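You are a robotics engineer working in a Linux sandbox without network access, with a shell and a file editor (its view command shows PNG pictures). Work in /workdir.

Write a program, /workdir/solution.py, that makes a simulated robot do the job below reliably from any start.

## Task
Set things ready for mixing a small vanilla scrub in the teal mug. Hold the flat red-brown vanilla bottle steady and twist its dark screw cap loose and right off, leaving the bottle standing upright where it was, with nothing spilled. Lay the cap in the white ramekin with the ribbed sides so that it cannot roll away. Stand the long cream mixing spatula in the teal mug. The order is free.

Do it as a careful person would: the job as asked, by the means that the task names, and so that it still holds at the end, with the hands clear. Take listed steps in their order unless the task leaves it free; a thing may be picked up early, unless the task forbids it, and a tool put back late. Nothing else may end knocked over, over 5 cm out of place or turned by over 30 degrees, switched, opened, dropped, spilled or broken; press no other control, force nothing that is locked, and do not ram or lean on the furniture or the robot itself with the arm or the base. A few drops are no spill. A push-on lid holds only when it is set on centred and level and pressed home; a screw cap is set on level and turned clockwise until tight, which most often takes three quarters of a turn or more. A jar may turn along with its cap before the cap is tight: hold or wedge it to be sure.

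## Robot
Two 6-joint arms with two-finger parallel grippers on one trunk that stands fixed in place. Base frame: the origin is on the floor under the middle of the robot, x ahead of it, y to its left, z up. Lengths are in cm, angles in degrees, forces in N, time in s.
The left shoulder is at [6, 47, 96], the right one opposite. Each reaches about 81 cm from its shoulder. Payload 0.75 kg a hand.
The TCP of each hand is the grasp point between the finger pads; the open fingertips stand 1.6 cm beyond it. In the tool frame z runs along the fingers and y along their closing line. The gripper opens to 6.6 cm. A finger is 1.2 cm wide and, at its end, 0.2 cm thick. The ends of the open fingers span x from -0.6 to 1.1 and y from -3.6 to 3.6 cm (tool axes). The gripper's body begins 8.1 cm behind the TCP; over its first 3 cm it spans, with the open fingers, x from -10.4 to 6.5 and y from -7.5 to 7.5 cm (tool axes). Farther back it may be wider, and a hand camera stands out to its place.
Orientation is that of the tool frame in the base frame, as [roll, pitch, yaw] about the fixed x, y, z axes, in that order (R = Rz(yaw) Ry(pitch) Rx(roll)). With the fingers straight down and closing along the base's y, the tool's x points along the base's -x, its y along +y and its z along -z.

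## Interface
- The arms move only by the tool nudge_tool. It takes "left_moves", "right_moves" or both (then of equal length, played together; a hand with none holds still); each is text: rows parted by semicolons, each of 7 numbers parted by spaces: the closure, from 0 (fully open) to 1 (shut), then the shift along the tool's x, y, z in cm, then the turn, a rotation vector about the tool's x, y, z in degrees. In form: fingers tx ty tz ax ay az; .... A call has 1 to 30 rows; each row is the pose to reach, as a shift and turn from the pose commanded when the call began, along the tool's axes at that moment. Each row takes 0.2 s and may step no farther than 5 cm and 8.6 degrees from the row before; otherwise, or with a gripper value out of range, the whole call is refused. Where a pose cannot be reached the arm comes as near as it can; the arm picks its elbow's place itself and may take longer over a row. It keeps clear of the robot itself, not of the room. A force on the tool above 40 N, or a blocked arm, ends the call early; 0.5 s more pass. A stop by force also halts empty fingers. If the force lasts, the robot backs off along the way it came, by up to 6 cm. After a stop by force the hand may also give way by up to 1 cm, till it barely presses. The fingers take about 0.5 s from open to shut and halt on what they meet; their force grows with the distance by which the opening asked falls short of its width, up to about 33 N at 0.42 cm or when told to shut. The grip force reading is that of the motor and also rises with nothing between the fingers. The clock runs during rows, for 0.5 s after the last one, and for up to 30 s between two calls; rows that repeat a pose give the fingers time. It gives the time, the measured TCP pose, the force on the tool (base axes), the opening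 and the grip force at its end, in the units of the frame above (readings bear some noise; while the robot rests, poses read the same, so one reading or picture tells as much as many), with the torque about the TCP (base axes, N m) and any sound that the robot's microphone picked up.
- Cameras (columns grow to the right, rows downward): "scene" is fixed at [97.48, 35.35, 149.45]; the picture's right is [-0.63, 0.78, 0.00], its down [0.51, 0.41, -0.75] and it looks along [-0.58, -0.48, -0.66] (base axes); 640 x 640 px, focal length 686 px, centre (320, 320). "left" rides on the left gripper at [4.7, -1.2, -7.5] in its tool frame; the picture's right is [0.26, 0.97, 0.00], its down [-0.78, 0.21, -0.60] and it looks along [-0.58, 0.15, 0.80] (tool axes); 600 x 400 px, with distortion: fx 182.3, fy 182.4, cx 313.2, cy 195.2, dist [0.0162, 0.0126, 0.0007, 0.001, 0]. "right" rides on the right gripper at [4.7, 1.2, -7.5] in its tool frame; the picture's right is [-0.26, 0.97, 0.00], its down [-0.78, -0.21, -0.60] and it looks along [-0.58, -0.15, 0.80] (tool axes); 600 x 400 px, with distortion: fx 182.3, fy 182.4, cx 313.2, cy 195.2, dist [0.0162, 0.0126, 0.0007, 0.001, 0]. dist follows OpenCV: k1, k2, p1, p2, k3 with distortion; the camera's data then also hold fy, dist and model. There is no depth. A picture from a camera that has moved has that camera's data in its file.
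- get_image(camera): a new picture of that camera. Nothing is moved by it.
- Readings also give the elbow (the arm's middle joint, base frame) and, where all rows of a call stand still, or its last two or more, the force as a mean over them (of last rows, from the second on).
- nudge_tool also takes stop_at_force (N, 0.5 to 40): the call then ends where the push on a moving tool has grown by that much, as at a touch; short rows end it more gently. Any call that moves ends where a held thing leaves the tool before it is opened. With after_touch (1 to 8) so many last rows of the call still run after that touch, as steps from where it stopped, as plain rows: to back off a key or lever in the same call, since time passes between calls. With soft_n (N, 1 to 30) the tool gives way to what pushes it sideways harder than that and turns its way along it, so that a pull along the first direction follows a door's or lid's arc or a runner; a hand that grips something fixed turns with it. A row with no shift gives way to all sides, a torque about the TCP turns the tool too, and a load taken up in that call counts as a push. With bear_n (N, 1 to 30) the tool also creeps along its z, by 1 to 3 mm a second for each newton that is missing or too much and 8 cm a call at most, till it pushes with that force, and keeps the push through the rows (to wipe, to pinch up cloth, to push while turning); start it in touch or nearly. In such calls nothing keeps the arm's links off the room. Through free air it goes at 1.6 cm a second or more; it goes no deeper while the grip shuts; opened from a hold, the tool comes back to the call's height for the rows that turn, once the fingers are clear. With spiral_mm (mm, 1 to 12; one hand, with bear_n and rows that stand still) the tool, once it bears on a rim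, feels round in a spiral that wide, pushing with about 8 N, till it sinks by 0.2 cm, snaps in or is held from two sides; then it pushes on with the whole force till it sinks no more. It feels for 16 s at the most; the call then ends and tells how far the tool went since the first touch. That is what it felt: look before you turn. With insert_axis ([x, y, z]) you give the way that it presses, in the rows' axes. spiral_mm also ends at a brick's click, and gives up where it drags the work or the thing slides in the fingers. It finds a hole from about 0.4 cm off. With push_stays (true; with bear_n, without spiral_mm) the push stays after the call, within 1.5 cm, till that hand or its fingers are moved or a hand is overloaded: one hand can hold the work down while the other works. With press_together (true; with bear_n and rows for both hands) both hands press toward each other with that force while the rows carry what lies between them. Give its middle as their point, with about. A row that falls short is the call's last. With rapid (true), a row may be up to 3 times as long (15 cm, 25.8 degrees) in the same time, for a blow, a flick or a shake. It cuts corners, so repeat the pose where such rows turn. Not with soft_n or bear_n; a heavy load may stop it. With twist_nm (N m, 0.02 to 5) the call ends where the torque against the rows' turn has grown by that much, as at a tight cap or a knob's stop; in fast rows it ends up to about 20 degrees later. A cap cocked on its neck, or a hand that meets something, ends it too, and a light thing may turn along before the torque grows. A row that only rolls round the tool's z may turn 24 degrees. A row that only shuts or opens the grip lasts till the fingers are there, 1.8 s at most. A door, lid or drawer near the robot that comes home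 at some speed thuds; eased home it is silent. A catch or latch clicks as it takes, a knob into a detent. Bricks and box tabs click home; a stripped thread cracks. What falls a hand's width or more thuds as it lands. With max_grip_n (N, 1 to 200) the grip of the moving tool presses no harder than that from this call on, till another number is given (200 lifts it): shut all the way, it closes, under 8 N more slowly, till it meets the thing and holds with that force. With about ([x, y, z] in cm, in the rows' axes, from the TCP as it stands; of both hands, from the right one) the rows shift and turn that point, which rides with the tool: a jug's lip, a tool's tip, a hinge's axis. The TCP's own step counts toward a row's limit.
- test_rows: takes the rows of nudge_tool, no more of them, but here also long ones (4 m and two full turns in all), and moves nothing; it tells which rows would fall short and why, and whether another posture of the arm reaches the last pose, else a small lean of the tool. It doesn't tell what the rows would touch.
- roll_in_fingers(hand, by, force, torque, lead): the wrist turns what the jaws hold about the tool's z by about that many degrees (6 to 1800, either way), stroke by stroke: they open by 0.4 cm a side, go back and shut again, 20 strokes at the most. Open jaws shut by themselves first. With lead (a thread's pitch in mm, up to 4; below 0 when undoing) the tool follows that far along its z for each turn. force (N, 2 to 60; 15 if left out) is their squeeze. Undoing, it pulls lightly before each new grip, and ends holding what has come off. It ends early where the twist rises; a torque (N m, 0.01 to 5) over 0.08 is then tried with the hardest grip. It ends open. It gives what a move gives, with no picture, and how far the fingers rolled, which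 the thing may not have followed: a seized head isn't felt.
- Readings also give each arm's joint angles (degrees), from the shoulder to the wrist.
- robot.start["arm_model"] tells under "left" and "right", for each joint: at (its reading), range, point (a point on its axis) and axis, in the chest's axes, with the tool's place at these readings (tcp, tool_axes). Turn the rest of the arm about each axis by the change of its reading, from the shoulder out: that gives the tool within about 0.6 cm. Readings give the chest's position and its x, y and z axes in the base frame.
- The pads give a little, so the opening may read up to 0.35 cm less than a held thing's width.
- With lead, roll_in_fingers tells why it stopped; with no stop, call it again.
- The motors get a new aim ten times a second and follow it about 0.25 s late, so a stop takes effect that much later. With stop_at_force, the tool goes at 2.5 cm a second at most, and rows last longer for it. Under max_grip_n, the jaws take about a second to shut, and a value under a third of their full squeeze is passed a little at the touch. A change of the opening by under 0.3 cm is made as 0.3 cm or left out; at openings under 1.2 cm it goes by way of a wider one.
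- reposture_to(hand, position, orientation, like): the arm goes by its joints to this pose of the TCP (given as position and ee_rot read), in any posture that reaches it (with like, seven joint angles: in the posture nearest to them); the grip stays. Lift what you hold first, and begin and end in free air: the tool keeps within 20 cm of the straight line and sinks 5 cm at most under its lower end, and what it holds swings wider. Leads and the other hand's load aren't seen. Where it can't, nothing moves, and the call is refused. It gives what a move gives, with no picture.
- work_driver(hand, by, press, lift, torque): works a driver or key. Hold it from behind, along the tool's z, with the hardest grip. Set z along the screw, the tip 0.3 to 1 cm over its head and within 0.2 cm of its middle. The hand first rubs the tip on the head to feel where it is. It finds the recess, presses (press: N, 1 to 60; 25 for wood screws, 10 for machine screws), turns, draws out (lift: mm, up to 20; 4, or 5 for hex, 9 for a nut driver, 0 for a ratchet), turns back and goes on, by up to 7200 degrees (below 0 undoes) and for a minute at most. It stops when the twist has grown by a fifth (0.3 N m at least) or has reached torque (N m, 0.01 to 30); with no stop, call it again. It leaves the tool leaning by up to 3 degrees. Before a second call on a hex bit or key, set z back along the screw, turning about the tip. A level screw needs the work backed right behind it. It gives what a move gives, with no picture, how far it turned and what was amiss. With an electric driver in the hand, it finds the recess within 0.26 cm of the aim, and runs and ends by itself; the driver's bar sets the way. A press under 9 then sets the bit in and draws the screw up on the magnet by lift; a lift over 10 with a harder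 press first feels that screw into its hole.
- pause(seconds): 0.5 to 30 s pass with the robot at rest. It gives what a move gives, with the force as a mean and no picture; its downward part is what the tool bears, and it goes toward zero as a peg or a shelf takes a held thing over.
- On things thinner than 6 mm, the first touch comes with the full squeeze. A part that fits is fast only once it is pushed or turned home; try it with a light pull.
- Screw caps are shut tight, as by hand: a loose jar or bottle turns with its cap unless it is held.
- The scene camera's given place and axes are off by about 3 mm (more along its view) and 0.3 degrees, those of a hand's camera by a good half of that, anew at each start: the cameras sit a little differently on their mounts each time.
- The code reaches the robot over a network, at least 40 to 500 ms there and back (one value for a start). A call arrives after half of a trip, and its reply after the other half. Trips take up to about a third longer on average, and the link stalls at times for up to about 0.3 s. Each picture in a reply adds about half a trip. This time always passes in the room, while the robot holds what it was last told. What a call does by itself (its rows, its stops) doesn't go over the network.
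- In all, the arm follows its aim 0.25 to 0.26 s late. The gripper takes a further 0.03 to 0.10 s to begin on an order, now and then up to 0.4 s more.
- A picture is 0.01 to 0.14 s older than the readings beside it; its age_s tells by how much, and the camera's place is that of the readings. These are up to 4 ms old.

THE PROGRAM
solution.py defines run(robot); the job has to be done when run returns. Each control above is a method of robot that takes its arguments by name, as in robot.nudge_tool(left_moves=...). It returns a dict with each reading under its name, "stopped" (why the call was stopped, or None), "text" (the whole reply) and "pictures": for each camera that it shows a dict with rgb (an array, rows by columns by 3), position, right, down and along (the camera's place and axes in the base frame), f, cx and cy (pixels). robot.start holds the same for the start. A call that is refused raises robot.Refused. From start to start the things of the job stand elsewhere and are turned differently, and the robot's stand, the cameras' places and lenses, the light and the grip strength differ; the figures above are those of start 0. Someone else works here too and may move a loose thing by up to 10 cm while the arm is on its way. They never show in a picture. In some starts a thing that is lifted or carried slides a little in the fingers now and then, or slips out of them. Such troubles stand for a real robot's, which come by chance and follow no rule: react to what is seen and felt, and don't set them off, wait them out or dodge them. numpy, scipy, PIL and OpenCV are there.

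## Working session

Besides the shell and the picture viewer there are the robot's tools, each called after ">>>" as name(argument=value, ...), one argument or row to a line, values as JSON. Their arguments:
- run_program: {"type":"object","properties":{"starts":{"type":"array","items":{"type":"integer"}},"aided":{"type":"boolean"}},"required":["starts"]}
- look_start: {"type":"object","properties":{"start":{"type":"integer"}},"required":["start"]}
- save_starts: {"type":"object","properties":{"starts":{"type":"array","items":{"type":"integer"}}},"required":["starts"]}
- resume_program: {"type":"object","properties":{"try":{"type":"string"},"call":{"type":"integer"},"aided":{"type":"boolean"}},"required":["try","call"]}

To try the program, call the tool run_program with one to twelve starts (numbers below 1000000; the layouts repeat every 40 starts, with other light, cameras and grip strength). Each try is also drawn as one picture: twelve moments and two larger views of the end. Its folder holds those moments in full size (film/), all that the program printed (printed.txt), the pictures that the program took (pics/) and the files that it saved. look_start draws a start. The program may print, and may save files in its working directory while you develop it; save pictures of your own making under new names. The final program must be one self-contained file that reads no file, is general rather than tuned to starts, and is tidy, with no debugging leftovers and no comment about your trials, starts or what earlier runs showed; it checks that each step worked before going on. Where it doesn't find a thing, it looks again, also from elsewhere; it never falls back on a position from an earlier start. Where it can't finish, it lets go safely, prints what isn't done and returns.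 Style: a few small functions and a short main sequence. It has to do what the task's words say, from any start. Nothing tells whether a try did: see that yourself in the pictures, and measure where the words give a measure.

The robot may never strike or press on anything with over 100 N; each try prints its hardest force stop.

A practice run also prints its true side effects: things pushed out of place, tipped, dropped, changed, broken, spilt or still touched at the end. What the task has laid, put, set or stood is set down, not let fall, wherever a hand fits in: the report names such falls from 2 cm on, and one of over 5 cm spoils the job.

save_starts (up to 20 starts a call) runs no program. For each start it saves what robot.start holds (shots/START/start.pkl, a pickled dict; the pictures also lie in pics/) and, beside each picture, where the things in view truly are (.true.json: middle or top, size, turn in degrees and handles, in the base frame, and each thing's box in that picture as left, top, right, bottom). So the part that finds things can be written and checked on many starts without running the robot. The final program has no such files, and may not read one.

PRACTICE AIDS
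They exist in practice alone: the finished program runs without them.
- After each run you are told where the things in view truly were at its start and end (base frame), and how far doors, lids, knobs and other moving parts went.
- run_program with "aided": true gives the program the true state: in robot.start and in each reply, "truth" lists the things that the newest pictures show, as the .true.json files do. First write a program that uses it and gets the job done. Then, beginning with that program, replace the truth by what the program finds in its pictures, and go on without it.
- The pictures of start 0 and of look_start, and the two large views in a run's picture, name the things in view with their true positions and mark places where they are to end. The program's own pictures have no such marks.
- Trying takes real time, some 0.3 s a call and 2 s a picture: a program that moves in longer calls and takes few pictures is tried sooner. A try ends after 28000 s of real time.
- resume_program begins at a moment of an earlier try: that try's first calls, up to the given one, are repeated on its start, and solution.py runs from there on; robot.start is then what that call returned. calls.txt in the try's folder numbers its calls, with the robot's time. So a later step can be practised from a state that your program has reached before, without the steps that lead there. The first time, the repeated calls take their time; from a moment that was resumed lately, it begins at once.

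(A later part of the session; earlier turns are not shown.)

View /workdir/dev/z.png

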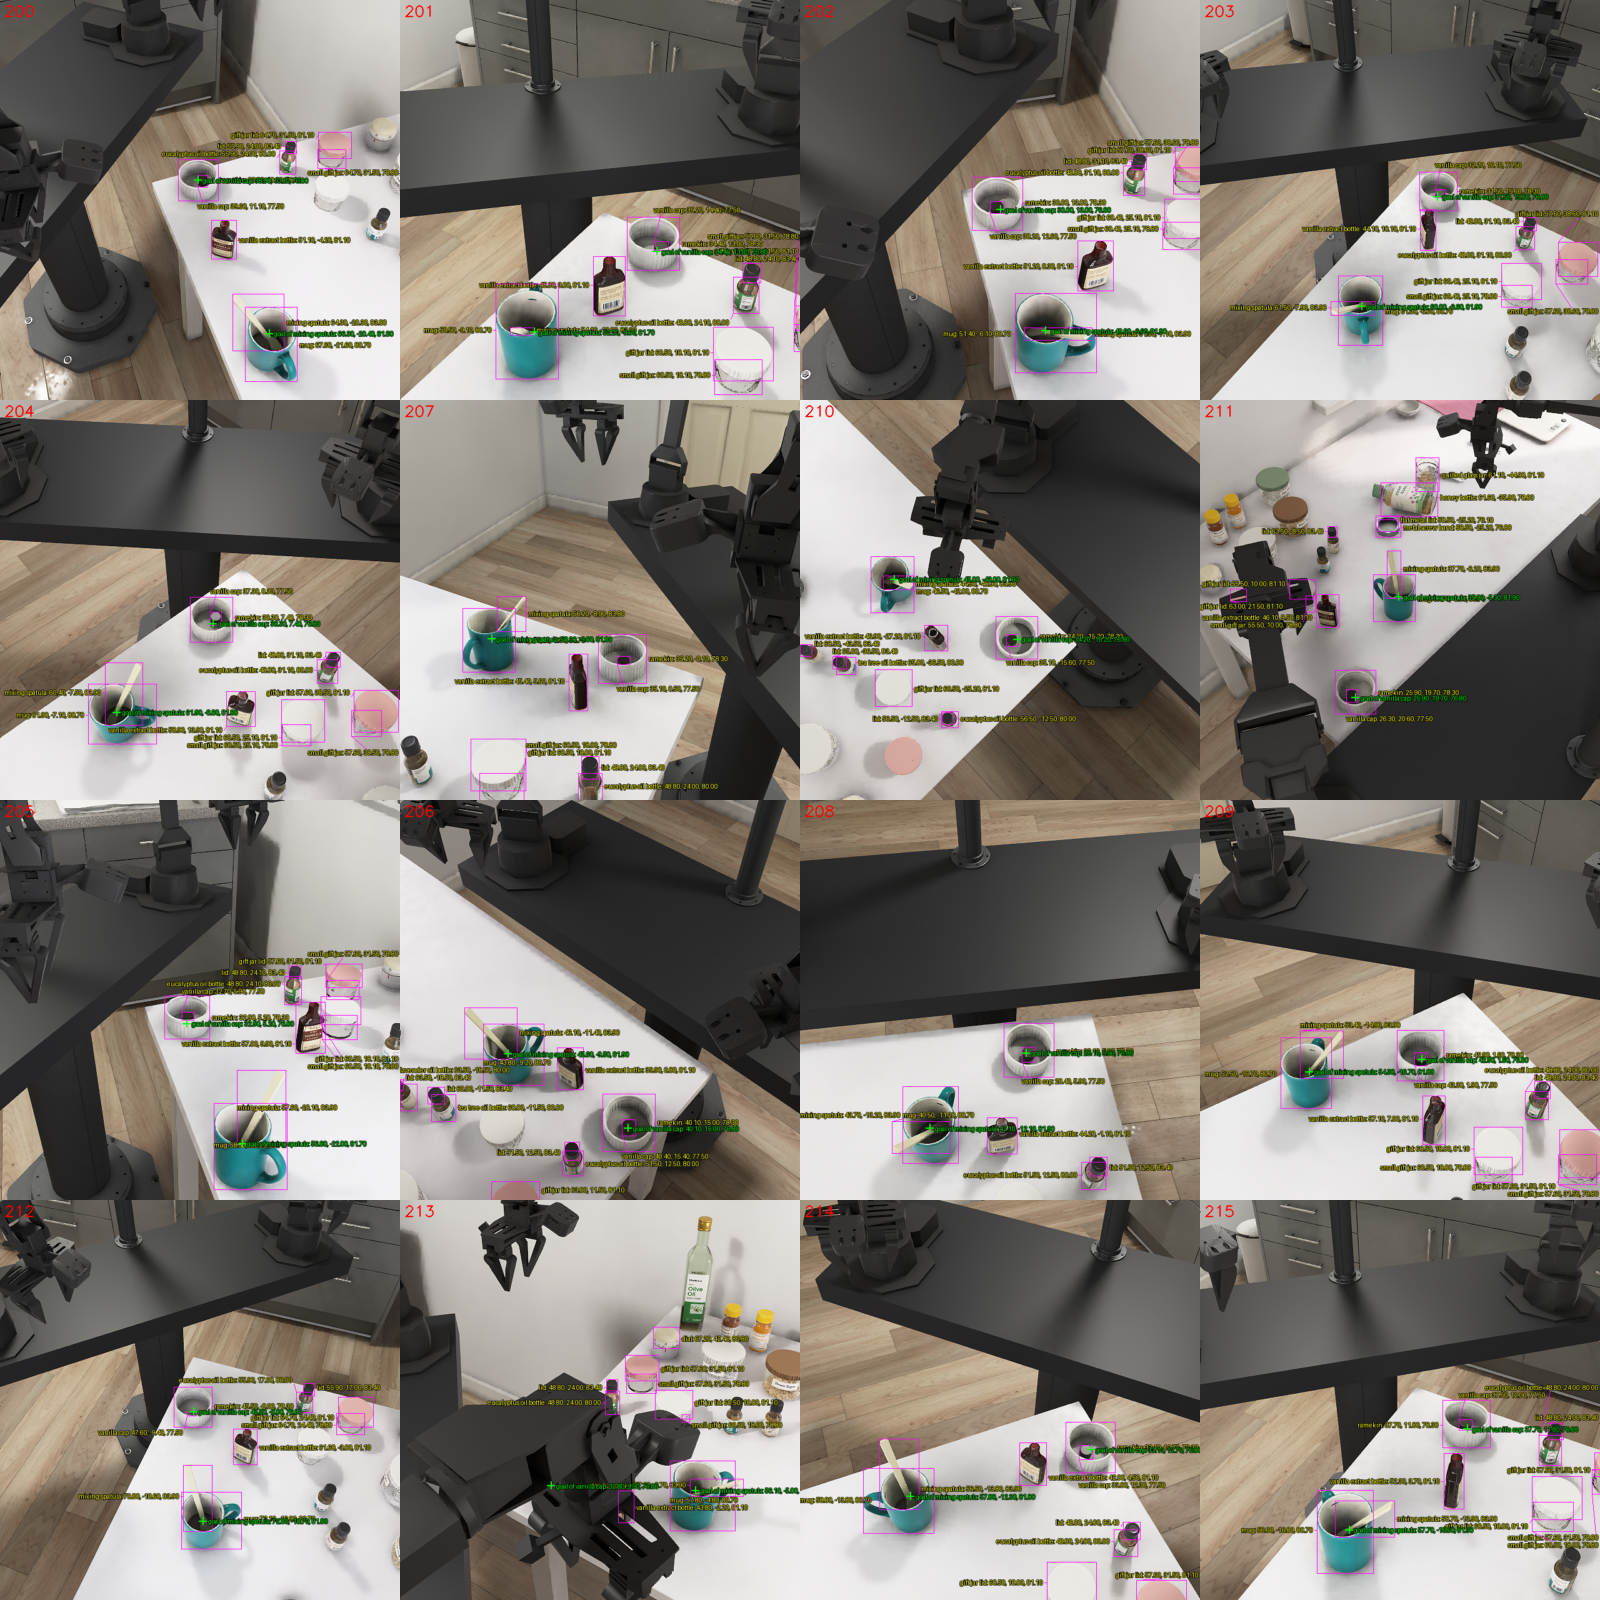

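>>> run_program(
  starts=[216,217,218,219,220,221,222,223],
)

```text
start 216: the program ran to its end; ended at 260 s after 160 calls; force stops 0; side effects: none; picture: runs/038_start216/film.png
truly, at the start (base frame, cm): vanilla extract bottle middle [47.1, 5.2, 81.1], turned -61.0 degrees; vanilla cap middle [47.1, 5.2, 85.8], turned -61.0 degrees; table ramekin top [33.2, 9.8, 76.8], turned 71.0 degrees; mixing spatula middle [46.5, -1.4, 76.2], turned -11.0 degrees; mug middle [34.0, -15.7, 80.7], turned 6.0 degrees; ramekin middle [33.2, 9.8, 78.3], turned 71.0 degrees; lid middle [56.5, 7.5, 83.4], turned -70.0 degrees; eucalyptus oil bottle middle [56.5, 7.5, 80.0], turned -70.0 degrees; gift jar lid middle [60.5, -5.0, 81.1], turned -90.0 degrees; lid middle [65.0, -16.5, 83.4], turned -105.0 degrees; small gift jar middle [60.5, -5.0, 78.8], turned -90.0 degrees; tea tree oil bottle middle [65.0, -16.5, 80.0], turned -105.0 degrees; gift jar lid middle [68.0, 6.5, 81.1], turned -50.0 degrees; lid middle [68.5, -23.5, 83.4], turned -80.0 degrees; small gift jar middle [68.0, 6.5, 78.8], turned -50.0 degrees; lavender oil bottle middle [68.5, -23.5, 80.0], turned -80.0 degrees
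truly, at the end (base frame, cm): vanilla extract bottle middle [47.2, 5.8, 81.1], turned -61.0 degrees; vanilla cap middle [32.8, 9.6, 77.5], turned -48.0 degrees; table ramekin top [32.9, 10.0, 76.8], turned 72.0 degrees; mixing spatula middle [32.6, -17.9, 83.9], turned 98.0 degrees; mug middle [34.0, -15.7, 80.7], turned 6.0 degrees; ramekin middle [32.9, 10.0, 78.3], turned 72.0 degrees; lid middle [56.5, 7.5, 83.4], turned -70.0 degrees; lid middle [65.0, -16.5, 83.4], turned -105.0 degrees; lid middle [68.5, -23.5, 83.4], turned -80.0 degrees; eucalyptus oil bottle middle [56.5, 7.5, 80.0], turned -70.0 degrees; metal screw band middle [63.5, -40.1, 76.8], turned -60.0 degrees; tea tree oil bottle middle [65.0, -16.5, 80.0], turned -105.0 degrees; flat metal lid middle [63.5, -40.2, 76.1], turned -76.0 degrees; gift jar lid middle [60.5, -5.0, 81.1], turned -90.0 degrees
truly, parts that move: dial turns from 0 (shut) to 355 (open) degrees: 0 at the start, 0 to 0 on the way, 0 at the end
Done: the cap is in the ramekin.
Done: the spatula is in the mug.

start 217: the program ran to its end; ended at 275 s after 178 calls; force stops 0; side effects: none; picture: runs/038_start217/film.png
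truly, at the start (base frame, cm): vanilla extract bottle middle [43.1, -1.6, 81.1], turned 129.0 degrees; vanilla cap middle [43.1, -1.6, 85.8], turned 129.0 degrees; table ramekin top [34.9, 6.2, 76.8], turned 127.0 degrees; mixing spatula middle [50.9, 7.2, 76.2], turned 54.0 degrees; mug middle [61.5, -19.6, 80.7], turned -4.0 degrees; ramekin middle [34.9, 6.2, 78.3], turned 127.0 degrees; lid middle [48.8, 24.0, 83.4], turned -25.0 degrees; eucalyptus oil bottle middle [48.8, 24.0, 80.0], turned -25.0 degrees
truly, at the end (base frame, cm): vanilla extract bottle middle [43.0, -1.4, 81.1], turned 129.0 degrees; vanilla cap middle [34.6, 6.5, 77.5], turned 137.0 degrees; table ramekin top [34.9, 6.2, 76.8], turned 127.0 degrees; mixing spatula middle [57.9, -18.7, 83.8], turned -17.0 degrees; mug middle [61.5, -19.6, 80.7], turned -4.0 degrees; lid middle [48.8, 24.0, 83.4], turned -25.0 degrees; eucalyptus oil bottle middle [48.8, 24.0, 80.0], turned -25.0 degrees; gift jar lid middle [57.6, 31.5, 81.1], turned -5.0 degrees; ramekin middle [34.9, 6.2, 78.3], turned 127.0 degrees; small gift jar middle [57.6, 31.5, 78.8], turned -5.0 degrees; gift jar lid middle [60.5, 18.0, 81.1], turned -45.0 degrees; small gift jar middle [60.5, 18.0, 78.8], turned -45.0 degrees
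truly, parts that move: dial turns from 0 (shut) to 355 (open) degrees: 0 at the start, 0 to 0 on the way, 0 at the end
Done: the cap is in the ramekin.
Done: the spatula is in the mug.

start 218: the program ran to its end; ended at 241 s after 163 calls; force stops 0; side effects: none; picture: runs/038_start218/film.png
truly, at the start (base frame, cm): vanilla extract bottle middle [36.8, 0.8, 81.1], turned 8.0 degrees; vanilla cap middle [36.8, 0.8, 85.8], turned 8.0 degrees; table ramekin top [30.4, 9.1, 76.8], turned -11.0 degrees; mixing spatula middle [42.6, 19.4, 76.2], turned 137.0 degrees; mug middle [58.3, -1.8, 80.7], turned 155.0 degrees; ramekin middle [30.4, 9.1, 78.3], turned -11.0 degrees; lid middle [48.8, 24.0, 83.4], turned -25.0 degrees; eucalyptus oil bottle middle [48.8, 24.0, 80.0], turned -25.0 degrees; gift jar lid middle [60.5, 18.0, 81.1], turned -45.0 degrees; gift jar lid middle [57.6, 31.5, 81.1], turned -5.0 degrees; small gift jar middle [60.5, 18.0, 78.8], turned -45.0 degrees; small gift jar middle [57.6, 31.5, 78.8], turned -5.0 degrees; lid middle [71.8, 13.1, 83.4], turned -60.0 degrees
truly, at the end (base frame, cm): vanilla extract bottle middle [37.4, 1.0, 81.1], turned 8.0 degrees; vanilla cap middle [30.4, 9.2, 77.5], turned 85.0 degrees; table ramekin top [30.4, 9.1, 76.8], turned -11.0 degrees; mixing spatula middle [61.9, -2.8, 83.9], turned 169.0 degrees; mug middle [58.3, -1.8, 80.7], turned 155.0 degrees; lid middle [48.8, 24.0, 83.4], turned -25.0 degrees; eucalyptus oil bottle middle [48.8, 24.0, 80.0], turned -25.0 degrees; gift jar lid middle [57.6, 31.5, 81.1], turned -5.0 degrees; ramekin middle [30.4, 9.1, 78.3], turned -11.0 degrees; gift jar lid middle [60.5, 18.0, 81.1], turned -45.0 degrees; small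 gift jar middle [60.5, 18.0, 78.8], turned -45.0 degrees
truly, parts that move: dial turns from 0 (shut) to 355 (open) degrees: 0 at the start, 0 to 0 on the way, 0 at the end
Done: the cap is in the ramekin.
Done: the spatula is in the mug.

start 219: the program ran to its end; ended at 329 s after 217 calls; force stops 0; side effects: none; picture: runs/038_start219/film.png
truly, at the start (base frame, cm): vanilla extract bottle middle [56.2, 10.7, 81.1], turned 61.0 degrees; vanilla cap middle [56.2, 10.7, 85.8], turned 61.0 degrees; table ramekin top [34.0, 9.3, 76.8], turned -73.0 degrees; mixing spatula middle [44.9, 21.0, 76.2], turned 98.0 degrees; mug middle [59.6, -11.6, 80.7], turned 21.0 degrees; lid middle [48.8, 31.1, 83.4], turned -25.0 degrees; eucalyptus oil bottle middle [48.8, 31.1, 80.0], turned -25.0 degrees; ramekin middle [34.0, 9.3, 78.3], turned -73.0 degrees; gift jar lid middle [60.4, 25.1, 81.1], turned -45.0 degrees; gift jar lid middle [57.6, 38.6, 81.1], turned -5.0 degrees; small gift jar middle [60.4, 25.1, 78.8], turned -45.0 degrees; small gift jar middle [57.6, 38.6, 78.8], turned -5.0 degrees
truly, at the end (base frame, cm): vanilla extract bottle middle [56.5, 10.7, 81.1], turned 61.0 degrees; vanilla cap middle [34.3, 9.2, 77.5], turned -32.0 degrees; table ramekin top [34.0, 9.3, 76.8], turned -73.0 degrees; mixing spatula middle [56.4, -10.8, 83.9], turned -44.0 degrees; mug middle [59.6, -11.6, 80.7], turned 21.0 degrees; lid middle [48.8, 31.1, 83.4], turned -25.0 degrees; eucalyptus oil bottle middle [48.8, 31.1, 80.0], turned -25.0 degrees; ramekin middle [34.0, 9.3, 78.3], turned -73.0 degrees; gift jar lid middle [57.6, 38.6, 81.1], turned -5.0 degrees; gift jar lid middle [60.4, 25.1, 81.1], turned -45.0 degrees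; small gift jar middle [57.6, 38.6, 78.8], turned -5.0 degrees; small gift jar middle [60.4, 25.1, 78.8], turned -45.0 degrees
Done: the cap is in the ramekin.
Done: the spatula is in the mug.

start 220: the program ran to its end; ended at 230 s after 173 calls; force stops 1, the hardest at 56 N; side effects: none; picture: runs/038_start220/film.png
truly, at the start (base frame, cm): vanilla extract bottle middle [48.4, 12.6, 81.1], turned -102.0 degrees; vanilla cap middle [48.4, 12.6, 85.8], turned -102.0 degrees; table ramekin top [33.3, 18.7, 76.8], turned -8.0 degrees; mixing spatula middle [42.8, 31.2, 76.2], turned -77.0 degrees; mug middle [63.8, 12.4, 80.7], turned 116.0 degrees; ramekin middle [33.3, 18.7, 78.3], turned -8.0 degrees; lid middle [48.8, 38.2, 83.4], turned -25.0 degrees; eucalyptus oil bottle middle [48.8, 38.2, 80.0], turned -25.0 degrees; gift jar lid middle [60.5, 32.2, 81.1], turned -45.0 degrees; gift jar lid middle [57.6, 45.6, 81.1], turned -5.0 degrees; small gift jar middle [60.5, 32.2, 78.8], turned -45.0 degrees
truly, at the end (base frame, cm): vanilla extract bottle middle [48.7, 12.7, 81.1], turned -102.0 degrees; vanilla cap middle [33.7, 18.5, 77.5], turned 158.0 degrees; table ramekin top [33.3, 18.7, 76.8], turned -8.0 degrees; mixing spatula middle [63.6, 12.6, 83.9], turned -60.0 degrees; mug middle [63.8, 12.4, 80.7], turned 116.0 degrees; lid middle [48.8, 38.2, 83.4], turned -25.0 degrees; ramekin middle [33.3, 18.7, 78.3], turned -8.0 degrees; eucalyptus oil bottle middle [48.8, 38.2, 80.0], turned -25.0 degrees; gift jar lid middle [60.5, 32.2, 81.1], turned -45.0 degrees; gift jar lid middle [57.6, 45.6, 81.1], turned -5.0 degrees; small gift jar middle [60.5, 32.2, 78.8], turned -45.0 degrees
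truly, parts that move: dial turns from 0 (shut) to 355 (open) degrees: 0 at the start, 0 to 0 on the way, 0 at the end
Done: the cap is in the ramekin.
Done: the spatula is in the mug.

start 221: the program ran to its end; ended at 419 s after 270 calls; force stops 0; side effects: none; picture: runs/038_start221/film.png
truly, at the start (base frame, cm): vanilla extract bottle middle [53.2, 6.4, 81.1], turned 51.0 degrees; vanilla cap middle [53.2, 6.4, 85.8], turned 51.0 degrees; table ramekin top [30.1, 4.7, 76.8], turned -53.0 degrees; mixing spatula middle [43.1, 15.7, 76.2], turned 130.0 degrees; mug middle [49.2, -13.8, 80.7], turned -138.0 degrees; lid middle [48.8, 24.1, 83.4], turned -25.0 degrees; ramekin middle [30.1, 4.7, 78.3], turned -53.0 degrees; eucalyptus oil bottle middle [48.8, 24.1, 80.0], turned -25.0 degrees; gift jar lid middle [60.5, 18.1, 81.1], turned -45.0 degrees; gift jar lid middle [57.6, 31.5, 81.1], turned -5.0 degrees; small gift jar middle [60.5, 18.1, 78.8], turned -45.0 degrees; small gift jar middle [57.6, 31.5, 78.8], turned -5.0 degrees; lid middle [71.8, 13.1, 83.4], turned -60.0 degrees
truly, at the end (base frame, cm): vanilla extract bottle middle [53.6, 6.2, 81.1], turned 50.0 degrees; vanilla cap middle [29.8, 4.4, 77.5], turned 37.0 degrees; table ramekin top [30.1, 4.7, 76.8], turned -53.0 degrees; mixing spatula middle [51.8, -14.1, 83.9], turned 123.0 degrees; mug middle [49.2, -13.8, 80.7], turned -138.0 degrees; lid middle [48.8, 24.1, 83.4], turned -25.0 degrees; eucalyptus oil bottle middle [48.8, 24.1, 80.0], turned -25.0 degrees; gift jar lid middle [57.6, 31.5, 81.1], turned -5.0 degrees; small gift jar middle [57.6, 31.5, 78.8], turned -5.0 degrees; ramekin middle [30.1, 4.7, 78.3], turned -53.0 degrees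; gift jar lid middle [60.5, 18.1, 81.1], turned -45.0 degrees; small gift jar middle [60.5, 18.1, 78.8], turned -45.0 degrees
truly, parts that move: dial turns from 0 (shut) to 355 (open) degrees: 0 at the start, 0 to 0 on the way, 0 at the end
Trouble: no way to carry the bottle
Done: the cap is in the ramekin.
Done: the spatula is in the mug.

start 222: the program ran to its end; ended at 403 s after 228 calls; force stops 0; side effects: none; picture: runs/038_start222/film.png
truly, at the start (base frame, cm): vanilla extract bottle middle [62.3, 5.0, 81.1], turned -110.0 degrees; vanilla cap middle [62.3, 5.0, 85.8], turned -110.0 degrees; table ramekin top [39.7, -0.8, 76.8], turned 64.0 degrees; mixing spatula middle [49.9, 12.0, 76.2], turned 131.0 degrees; mug middle [67.0, -6.7, 80.7], turned 111.0 degrees; lid middle [55.9, 17.0, 83.4], turned -25.0 degrees; eucalyptus oil bottle middle [55.9, 17.0, 80.0], turned -25.0 degrees; ramekin middle [39.7, -0.8, 78.3], turned 64.0 degrees; gift jar lid middle [64.7, 24.4, 81.1], turned -5.0 degrees; small gift jar middle [64.7, 24.4, 78.8], turned -5.0 degrees; gift jar lid middle [67.5, 11.0, 81.1], turned -45.0 degrees; small gift jar middle [67.5, 11.0, 78.8], turned -45.0 degrees; dial middle [74.2, 35.4, 80.8], turned to 0.0 degrees (shut 0.0, open 355.0); kitchen timer middle [74.2, 35.4, 77.7], turned -20.0 degrees
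truly, at the end (base frame, cm): vanilla extract bottle middle [62.2, 5.1, 81.1], turned -110.0 degrees; vanilla cap middle [39.4, -1.3, 77.5], turned -131.0 degrees; mixing spatula middle [66.6, -10.1, 83.9], turned 63.0 degrees; mug middle [67.0, -6.7, 80.7], turned 111.0 degrees; lid middle [55.9, 17.0, 83.4], turned -25.0 degrees; eucalyptus oil bottle middle [55.9, 17.0, 80.0], turned -25.0 degrees; gift jar lid middle [64.7, 24.4, 81.1], turned -5.0 degrees; ramekin middle [39.7, -0.7, 78.3], turned 64.0 degrees; small gift jar middle [64.7, 24.4, 78.8], turned -5.0 degrees
truly, parts that move: dial turns from 0 (shut) to 355 (open) degrees: 0 at the start, 0 to 0 on the way, 0 at the end
Done: the cap is in the ramekin.
Done: the spatula is in the mug.

start 223: the program ran to its end; ended at 304 s after 191 calls; force stops 1, the hardest at 51 N; side effects: none; picture: runs/038_start223/film.png
truly, at the start (base frame, cm): vanilla extract bottle middle [43.6, -4.9, 81.1], turned -41.0 degrees; vanilla cap middle [43.6, -4.9, 85.8], turned -41.0 degrees; table ramekin top [35.1, 2.8, 76.8], turned 121.0 degrees; mixing spatula middle [51.6, 9.5, 76.2], turned 138.0 degrees; mug middle [64.7, -11.5, 80.7], turned 26.0 degrees; ramekin middle [35.1, 2.8, 78.3], turned 121.0 degrees; lid middle [48.8, 24.0, 83.4], turned -25.0 degrees; eucalyptus oil bottle middle [48.8, 24.0, 80.0], turned -25.0 degrees; gift jar lid middle [60.5, 18.0, 81.1], turned -45.0 degrees; small gift jar middle [60.5, 18.0, 78.8], turned -45.0 degrees; gift jar lid middle [57.6, 31.5, 81.1], turned -5.0 degrees; small gift jar middle [57.6, 31.5, 78.8], turned -5.0 degrees; lid middle [71.8, 13.1, 83.4], turned -60.0 degrees
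truly, at the end (base frame, cm): vanilla extract bottle middle [43.6, -4.1, 81.1], turned -40.0 degrees; vanilla cap middle [35.1, 3.0, 77.5], turned -113.0 degrees; table ramekin top [35.1, 2.8, 76.8], turned 122.0 degrees; mixing spatula middle [62.0, -10.6, 83.9], turned -60.0 degrees; mug middle [64.7, -11.5, 80.7], turned 26.0 degrees; lid middle [48.8, 24.0, 83.4], turned -25.0 degrees; eucalyptus oil bottle middle [48.8, 24.0, 80.0], turned -25.0 degrees; gift jar lid middle [57.6, 31.5, 81.1], turned -5.0 degrees; gift jar lid middle [60.5, 18.0, 81.1], turned -45.0 degrees; ramekin middle [35.1, 2.8, 78.3], turned 122.0 degrees
truly, parts that move: dial turns from 0 (shut) to 355 (open) degrees: 0 at the start, 0 to 0 on the way, 0 at the end
Done: the cap is in the ramekin.
Done: the spatula is in the mug.
```

>>> run_program(
  starts=[224,225,226,227,228,229,230,231],
)

```text
start 224: the program ran to its end; ended at 360 s after 211 calls; force stops 0; side effects: none; picture: runs/039_start224/film.png
truly, at the start (base frame, cm): vanilla extract bottle middle [46.1, -1.8, 81.1], turned -73.0 degrees; vanilla cap middle [46.1, -1.8, 85.8], turned -73.0 degrees; table ramekin top [39.2, 16.7, 76.8], turned 134.0 degrees; mixing spatula middle [52.1, 16.8, 76.2], turned 45.0 degrees; mug middle [57.3, -9.6, 80.7], turned 133.0 degrees; ramekin middle [39.2, 16.7, 78.3], turned 134.0 degrees; lid middle [48.8, 24.0, 83.4], turned -25.0 degrees; eucalyptus oil bottle middle [48.8, 24.0, 80.0], turned -25.0 degrees; gift jar lid middle [60.5, 18.0, 81.1], turned -45.0 degrees
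truly, at the end (base frame, cm): vanilla extract bottle middle [46.2, -2.0, 81.1], turned -73.0 degrees; vanilla cap middle [39.0, 16.9, 77.5], turned 149.0 degrees; table ramekin top [39.2, 16.7, 76.8], turned 134.0 degrees; mixing spatula middle [57.7, -9.1, 83.8], turned -61.0 degrees; mug middle [57.3, -9.6, 80.7], turned 133.0 degrees; lid middle [48.8, 24.0, 83.4], turned -25.0 degrees; eucalyptus oil bottle middle [48.8, 24.0, 80.0], turned -25.0 degrees; ramekin middle [39.2, 16.7, 78.3], turned 134.0 degrees; gift jar lid middle [57.6, 31.5, 81.1], turned -5.0 degrees; gift jar lid middle [60.5, 18.0, 81.1], turned -45.0 degrees; small gift jar middle [60.5, 18.0, 78.8], turned -45.0 degrees
truly, parts that move: dial turns from 0 (shut) to 355 (open) degrees: 0 at the start, 0 to 0 on the way, 0 at the end
Done: the cap is in the ramekin.
Done: the spatula is in the mug.

start 225: the program ran to its end; ended at 380 s after 216 calls; force stops 0; side effects: none; picture: runs/039_start225/film.png
truly, at the start (base frame, cm): vanilla extract bottle middle [48.4, 3.9, 81.1], turned -89.0 degrees; vanilla cap middle [48.4, 3.9, 85.8], turned -89.0 degrees; table ramekin top [38.2, -1.1, 76.8], turned -143.0 degrees; mixing spatula middle [59.8, 5.4, 76.2], turned 120.0 degrees; mug middle [52.3, -16.8, 80.7], turned -3.0 degrees; lid middle [48.8, 24.0, 83.4], turned -25.0 degrees; eucalyptus oil bottle middle [48.8, 24.0, 80.0], turned -25.0 degrees; ramekin middle [38.2, -1.1, 78.3], turned -143.0 degrees; gift jar lid middle [60.5, 18.0, 81.1], turned -45.0 degrees; gift jar lid middle [57.6, 31.5, 81.1], turned -5.0 degrees; small gift jar middle [60.5, 18.0, 78.8], turned -45.0 degrees; small gift jar middle [57.6, 31.5, 78.8], turned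 -5.0 degrees; lid middle [71.8, 13.1, 83.4], turned -60.0 degrees
truly, at the end (base frame, cm): vanilla extract bottle middle [48.7, 3.9, 81.1], turned -90.0 degrees; vanilla cap middle [37.8, -1.5, 77.5], turned -156.0 degrees; table ramekin top [38.3, -1.2, 76.8], turned -143.0 degrees; mixing spatula middle [52.5, -17.3, 83.9], turned 165.0 degrees; mug middle [52.3, -16.8, 80.7], turned -3.0 degrees; lid middle [48.8, 24.0, 83.4], turned -25.0 degrees; eucalyptus oil bottle middle [48.8, 24.0, 80.0], turned -25.0 degrees; gift jar lid middle [57.6, 31.5, 81.1], turned -5.0 degrees; small gift jar middle [57.6, 31.5, 78.8], turned -5.0 degrees; gift jar lid middle [60.5, 18.0, 81.1], turned -45.0 degrees; ramekin middle [38.3, -1.2, 78.3], turned -143.0 degrees; small gift jar middle [60.5, 18.0, 78.8], turned -45.0 degrees
truly, parts that move: dial turns from 0 (shut) to 355 (open) degrees: 0 at the start, 0 to 0 on the way, 0 at the end
Done: the cap is in the ramekin.
Done: the spatula is in the mug.

start 226: the program ran to its end; ended at 385 s after 234 calls; force stops 1, the hardest at 43 N; side effects: none; picture: runs/039_start226/film.png
truly, at the start (base frame, cm): vanilla extract bottle middle [55.6, 2.9, 81.1], turned 94.0 degrees; vanilla cap middle [55.6, 2.9, 85.8], turned 94.0 degrees; table ramekin top [35.9, 6.3, 76.8], turned -27.0 degrees; mixing spatula middle [42.1, 18.0, 76.2], turned 102.0 degrees; mug middle [62.1, -9.1, 80.7], turned 163.0 degrees; lid middle [48.8, 24.0, 83.4], turned -25.0 degrees; ramekin middle [35.9, 6.3, 78.3], turned -27.0 degrees; eucalyptus oil bottle middle [48.8, 24.0, 80.0], turned -25.0 degrees; gift jar lid middle [60.5, 18.0, 81.1], turned -45.0 degrees; gift jar lid middle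 [57.6, 31.5, 81.1], turned -5.0 degrees; small gift jar middle [60.5, 18.0, 78.8], turned -45.0 degrees; small gift jar middle [57.6, 31.5, 78.8], turned -5.0 degrees
truly, at the end (base frame, cm): vanilla extract bottle middle [55.5, 3.0, 81.1], turned 94.0 degrees; vanilla cap middle [36.6, 6.6, 77.5], turned 73.0 degrees; table ramekin top [35.8, 6.1, 76.8], turned -27.0 degrees; mixing spatula middle [62.2, -10.9, 83.9], turned 38.0 degrees; mug middle [62.1, -9.1, 80.7], turned 163.0 degrees; lid middle [48.8, 24.0, 83.4], turned -25.0 degrees; eucalyptus oil bottle middle [48.8, 24.0, 80.0], turned -25.0 degrees; gift jar lid middle [57.6, 31.5, 81.1], turned -5.0 degrees; small gift jar middle [57.6, 31.5, 78.8], turned -5.0 degrees; ramekin middle [35.8, 6.1, 78.3], turned -27.0 degrees; gift jar lid middle [60.5, 18.0, 81.1], turned -45.0 degrees; small gift jar middle [60.5, 18.0, 78.8], turned -45.0 degrees
truly, parts that move: dial turns from 0 (shut) to 355 (open) degrees: 0 at the start, 0 to 0 on the way, 0 at the end
Done: the cap is in the ramekin.
Done: the spatula is in the mug.

start 227: the program ran to its end; ended at 366 s after 215 calls; force stops 0; side effects: none; picture: runs/039_start227/film.png
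truly, at the start (base frame, cm): vanilla extract bottle middle [56.7, 8.6, 81.1], turned 144.0 degrees; vanilla cap middle [56.7, 8.6, 85.8], turned 144.0 degrees; table ramekin top [32.0, 2.8, 76.8], turned -102.0 degrees; mixing spatula middle [52.1, 16.8, 76.2], turned 45.0 degrees; mug middle [41.6, -5.9, 80.7], turned 32.0 degrees; lid middle [48.8, 24.1, 83.4], turned -25.0 degrees; ramekin middle [32.0, 2.8, 78.3], turned -102.0 degrees; eucalyptus oil bottle middle [48.8, 24.1, 80.0], turned -25.0 degrees; gift jar lid middle [57.6, 31.5, 81.1], turned -5.0 degrees; gift jar lid middle [60.5, 18.1, 81.1], turned -45.0 degrees; small gift jar middle [57.6, 31.5, 78.8], turned -5.0 degrees; small gift jar middle [60.5, 18.1, 78.8], turned -45.0 degrees; lid middle [71.8, 13.1, 83.4], turned -60.0 degrees; dial middle [67.2, 42.5, 80.8], turned to 0.0 degrees (shut 0.0, open 355.0)
truly, at the end (base frame, cm): vanilla extract bottle middle [56.7, 8.7, 81.1], turned 146.0 degrees; vanilla cap middle [31.9, 2.2, 77.5], turned 93.0 degrees; table ramekin top [32.0, 2.8, 76.8], turned -102.0 degrees; mixing spatula middle [39.8, -4.9, 83.9], turned -82.0 degrees; mug middle [41.6, -5.9, 80.7], turned 32.0 degrees; lid middle [48.8, 24.1, 83.4], turned -25.0 degrees; eucalyptus oil bottle middle [48.8, 24.1, 80.0], turned -25.0 degrees; gift jar lid middle [57.6, 31.5, 81.1], turned -5.0 degrees; small gift jar middle [57.6, 31.5, 78.8], turned -5.0 degrees; gift jar lid middle [60.5, 18.1, 81.1], turned -45.0 degrees; ramekin middle [32.0, 2.8, 78.3], turned -102.0 degrees
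truly, parts that move: dial turns from 0 (shut) to 355 (open) degrees: 0 at the start, 0 to 0 on the way, 0 at the end
Done: the cap is in the ramekin.
Done: the spatula is in the mug.

start 228: the program ran to its end; ended at 331 s after 180 calls; force stops 0; side effects: none; picture: runs/039_start228/film.png
truly, at the start (base frame, cm): vanilla extract bottle middle [51.8, -2.3, 81.1], turned -153.0 degrees; vanilla cap middle [51.8, -2.3, 85.8], turned -153.0 degrees; table ramekin top [38.4, 1.8, 76.8], turned 76.0 degrees; mixing spatula middle [59.2, 9.7, 76.2], turned 45.0 degrees; mug middle [48.2, -14.0, 80.7], turned 153.0 degrees; ramekin middle [38.4, 1.8, 78.3], turned 76.0 degrees; lid middle [55.9, 17.0, 83.4], turned -25.0 degrees; eucalyptus oil bottle middle [55.9, 17.0, 80.0], turned -25.0 degrees; gift jar lid middle [64.7, 24.4, 81.1], turned -5.0 degrees; gift jar lid middle [67.5, 11.0, 81.1], turned -45.0 degrees; small gift jar middle [64.7, 24.4, 78.8], turned -5.0 degrees; small gift jar middle [67.5, 11.0, 78.8], turned -45.0 degrees
truly, at the end (base frame, cm): vanilla extract bottle middle [51.7, -2.1, 81.1], turned -153.0 degrees; vanilla cap middle [39.2, 2.9, 77.5], turned -172.0 degrees; mixing spatula middle [47.9, -14.2, 83.9], turned -18.0 degrees; mug middle [48.2, -14.0, 80.7], turned 153.0 degrees; lid middle [55.9, 17.0, 83.4], turned -25.0 degrees; eucalyptus oil bottle middle [55.9, 17.0, 80.0], turned -25.0 degrees; gift jar lid middle [64.7, 24.4, 81.1], turned -5.0 degrees; ramekin middle [38.4, 1.8, 78.3], turned 76.0 degrees; small gift jar middle [64.7, 24.4, 78.8], turned -5.0 degrees
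truly, parts that move: dial turns from 0 (shut) to 355 (open) degrees: 0 at the start, 0 to 0 on the way, 0 at the end
Done: the cap is in the ramekin.
Done: the spatula is in the mug.

start 229: the program ran to its end; ended at 511 s after 308 calls; force stops 0; side effects: none; picture: runs/039_start229/film.png
truly, at the start (base frame, cm): vanilla extract bottle middle [48.4, -6.4, 81.1], turned 131.0 degrees; vanilla cap middle [48.4, -6.4, 85.8], turned 131.0 degrees; table ramekin top [40.2, -0.6, 76.8], turned 93.0 degrees; mixing spatula middle [60.1, 3.8, 76.2], turned -71.0 degrees; mug middle [75.1, -21.0, 80.7], turned -74.0 degrees; ramekin middle [40.2, -0.6, 78.3], turned 93.0 degrees; lid middle [55.9, 17.0, 83.4], turned -25.0 degrees; eucalyptus oil bottle middle [55.9, 17.0, 80.0], turned -25.0 degrees; gift jar lid middle [67.5, 11.0, 81.1], turned -45.0 degrees; gift jar lid middle [64.7, 24.4, 81.1], turned -5.0 degrees; small gift jar middle [67.5, 11.0, 78.8], turned -45.0 degrees; small gift jar middle [64.7, 24.4, 78.8], turned -5.0 degrees
truly, at the end (base frame, cm): vanilla extract bottle middle [48.7, -6.2, 81.1], turned 130.0 degrees; vanilla cap middle [40.4, -0.8, 77.5], turned -103.0 degrees; table ramekin top [40.2, -0.7, 76.8], turned 93.0 degrees; mixing spatula middle [73.1, -20.7, 83.9], turned 45.0 degrees; mug middle [75.1, -21.0, 80.7], turned -73.0 degrees; lid middle [55.9, 17.0, 83.4], turned -25.0 degrees; eucalyptus oil bottle middle [55.9, 17.0, 80.0], turned -25.0 degrees; gift jar lid middle [64.7, 24.4, 81.1], turned -5.0 degrees; ramekin middle [40.2, -0.7, 78.3], turned 93.0 degrees; small gift jar middle [64.7, 24.4, 78.8], turned -5.0 degrees
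truly, parts that move: dial turns from 0 (shut) to 355 (open) degrees: 0 at the start, 0 to 0 on the way, 0 at the end
Done: the cap is in the ramekin.
Done: the spatula is in the mug.

start 230: the program ran to its end; ended at 260 s after 165 calls; force stops 1, the hardest at 40 N; side effects: none; picture: runs/039_start230/film.png
truly, at the start (base frame, cm): vanilla extract bottle middle [33.6, 4.6, 81.1], turned 43.0 degrees; vanilla cap middle [33.6, 4.6, 85.8], turned 43.0 degrees; table ramekin top [24.7, 9.0, 76.8], turned 92.0 degrees; mixing spatula middle [42.3, 0.9, 76.2], turned 97.0 degrees; mug middle [31.7, -8.7, 80.7], turned -103.0 degrees; lid middle [60.0, -11.5, 83.4], turned -105.0 degrees; lid middle [51.5, 12.5, 83.4], turned -70.0 degrees; gift jar lid middle [55.5, 0.0, 81.1], turned -90.0 degrees; ramekin middle [24.7, 9.0, 78.3], turned 92.0 degrees; tea tree oil bottle middle [60.0, -11.5, 80.0], turned -105.0 degrees; lid middle [63.5, -18.5, 83.4], turned -80.0 degrees; eucalyptus oil bottle middle [51.5, 12.5, 80.0], turned -70.0 degrees; lavender oil bottle middle [63.5, -18.5, 80.0], turned -80.0 degrees; metal screw band middle [58.5, -35.1, 76.8], turned -60.0 degrees; flat metal lid middle [58.5, -35.2, 76.1], turned -76.0 degrees; gift jar lid middle [63.0, 11.5, 81.1], turned -50.0 degrees
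truly, at the end (base frame, cm): vanilla extract bottle middle [33.8, 4.2, 81.1], turned 44.0 degrees; vanilla cap middle [25.4, 9.4, 77.5], turned 82.0 degrees; table ramekin top [24.7, 8.9, 76.8], turned 92.0 degrees; mixing spatula middle [30.1, -7.0, 83.9], turned -2.0 degrees; mug middle [31.7, -8.7, 80.7], turned -103.0 degrees; lid middle [51.5, 12.5, 83.4], turned -70.0 degrees; ramekin middle [24.7, 8.9, 78.3], turned 92.0 degrees; eucalyptus oil bottle middle [51.5, 12.5, 80.0], turned -70.0 degrees; metal screw band middle [58.5, -35.1, 76.8], turned -60.0 degrees; lid middle [63.5, -18.5, 83.4], turned -80.0 degrees; flat metal lid middle [58.5, -35.2, 76.1], turned -76.0 degrees; lid middle [60.0, -11.5, 83.4], turned -105.0 degrees; honey bottle middle [61.6, -45.9, 78.8], turned -66.0 degrees; lavender oil bottle middle [63.5, -18.5, 80.0], turned -80.0 degrees; tea tree oil bottle middle [60.0, -11.5, 80.0], turned -105.0 degrees; gift jar lid middle [63.0, 11.5, 81.1], turned -50.0 degrees
truly, parts that move: dial turns from 0 (shut) to 355 (open) degrees: 0 at the start, 0 to 0 on the way, 0 at the end
Done: the cap is in the ramekin.
Done: the spatula is in the mug.

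start 231: the program ran to its end; ended at 380 s after 239 calls; force stops 0; side effects: none; picture: runs/039_start231/film.png
truly, at the start (base frame, cm): vanilla extract bottle middle [51.5, -2.6, 81.1], turned -149.0 degrees; vanilla cap middle [51.5, -2.6, 85.8], turned -149.0 degrees; table ramekin top [35.5, 9.2, 76.8], turned -110.0 degrees; mixing spatula middle [53.1, 11.7, 76.2], turned 157.0 degrees; mug middle [60.5, -16.3, 80.7], turned 136.0 degrees; ramekin middle [35.5, 9.2, 78.3], turned -110.0 degrees; lid middle [48.8, 24.0, 83.4], turned -25.0 degrees; eucalyptus oil bottle middle [48.8, 24.0, 80.0], turned -25.0 degrees; gift jar lid middle [60.5, 18.0, 81.1], turned -45.0 degrees; small gift jar middle [60.5, 18.0, 78.8], turned -45.0 degrees; gift jar lid middle [57.6, 31.5, 81.1], turned -5.0 degrees; small gift jar middle [57.6, 31.5, 78.8], turned -5.0 degrees; lid middle [71.8, 13.1, 83.4], turned -60.0 degrees
truly, at the end (base frame, cm): vanilla extract bottle middle [51.6, -2.8, 81.1], turned -150.0 degrees; vanilla cap middle [35.7, 9.2, 77.5], turned -138.0 degrees; table ramekin top [35.5, 9.2, 76.8], turned -109.0 degrees; mixing spatula middle [61.3, -19.5, 83.9], turned 77.0 degrees; mug middle [60.5, -16.3, 80.7], turned 136.0 degrees; lid middle [48.8, 24.0, 83.4], turned -25.0 degrees; eucalyptus oil bottle middle [48.8, 24.0, 80.0], turned -25.0 degrees; gift jar lid middle [57.6, 31.5, 81.1], turned -5.0 degrees; ramekin middle [35.5, 9.2, 78.3], turned -109.0 degrees; small gift jar middle [57.6, 31.5, 78.8], turned -5.0 degrees; gift jar lid middle [60.5, 18.0, 81.1], turned -45.0 degrees; small gift jar middle [60.5, 18.0, 78.8], turned -45.0 degrees
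Done: the cap is in the ramekin.
Trouble: the spatula is no longer where it was
Done: the spatula is in the mug.
```

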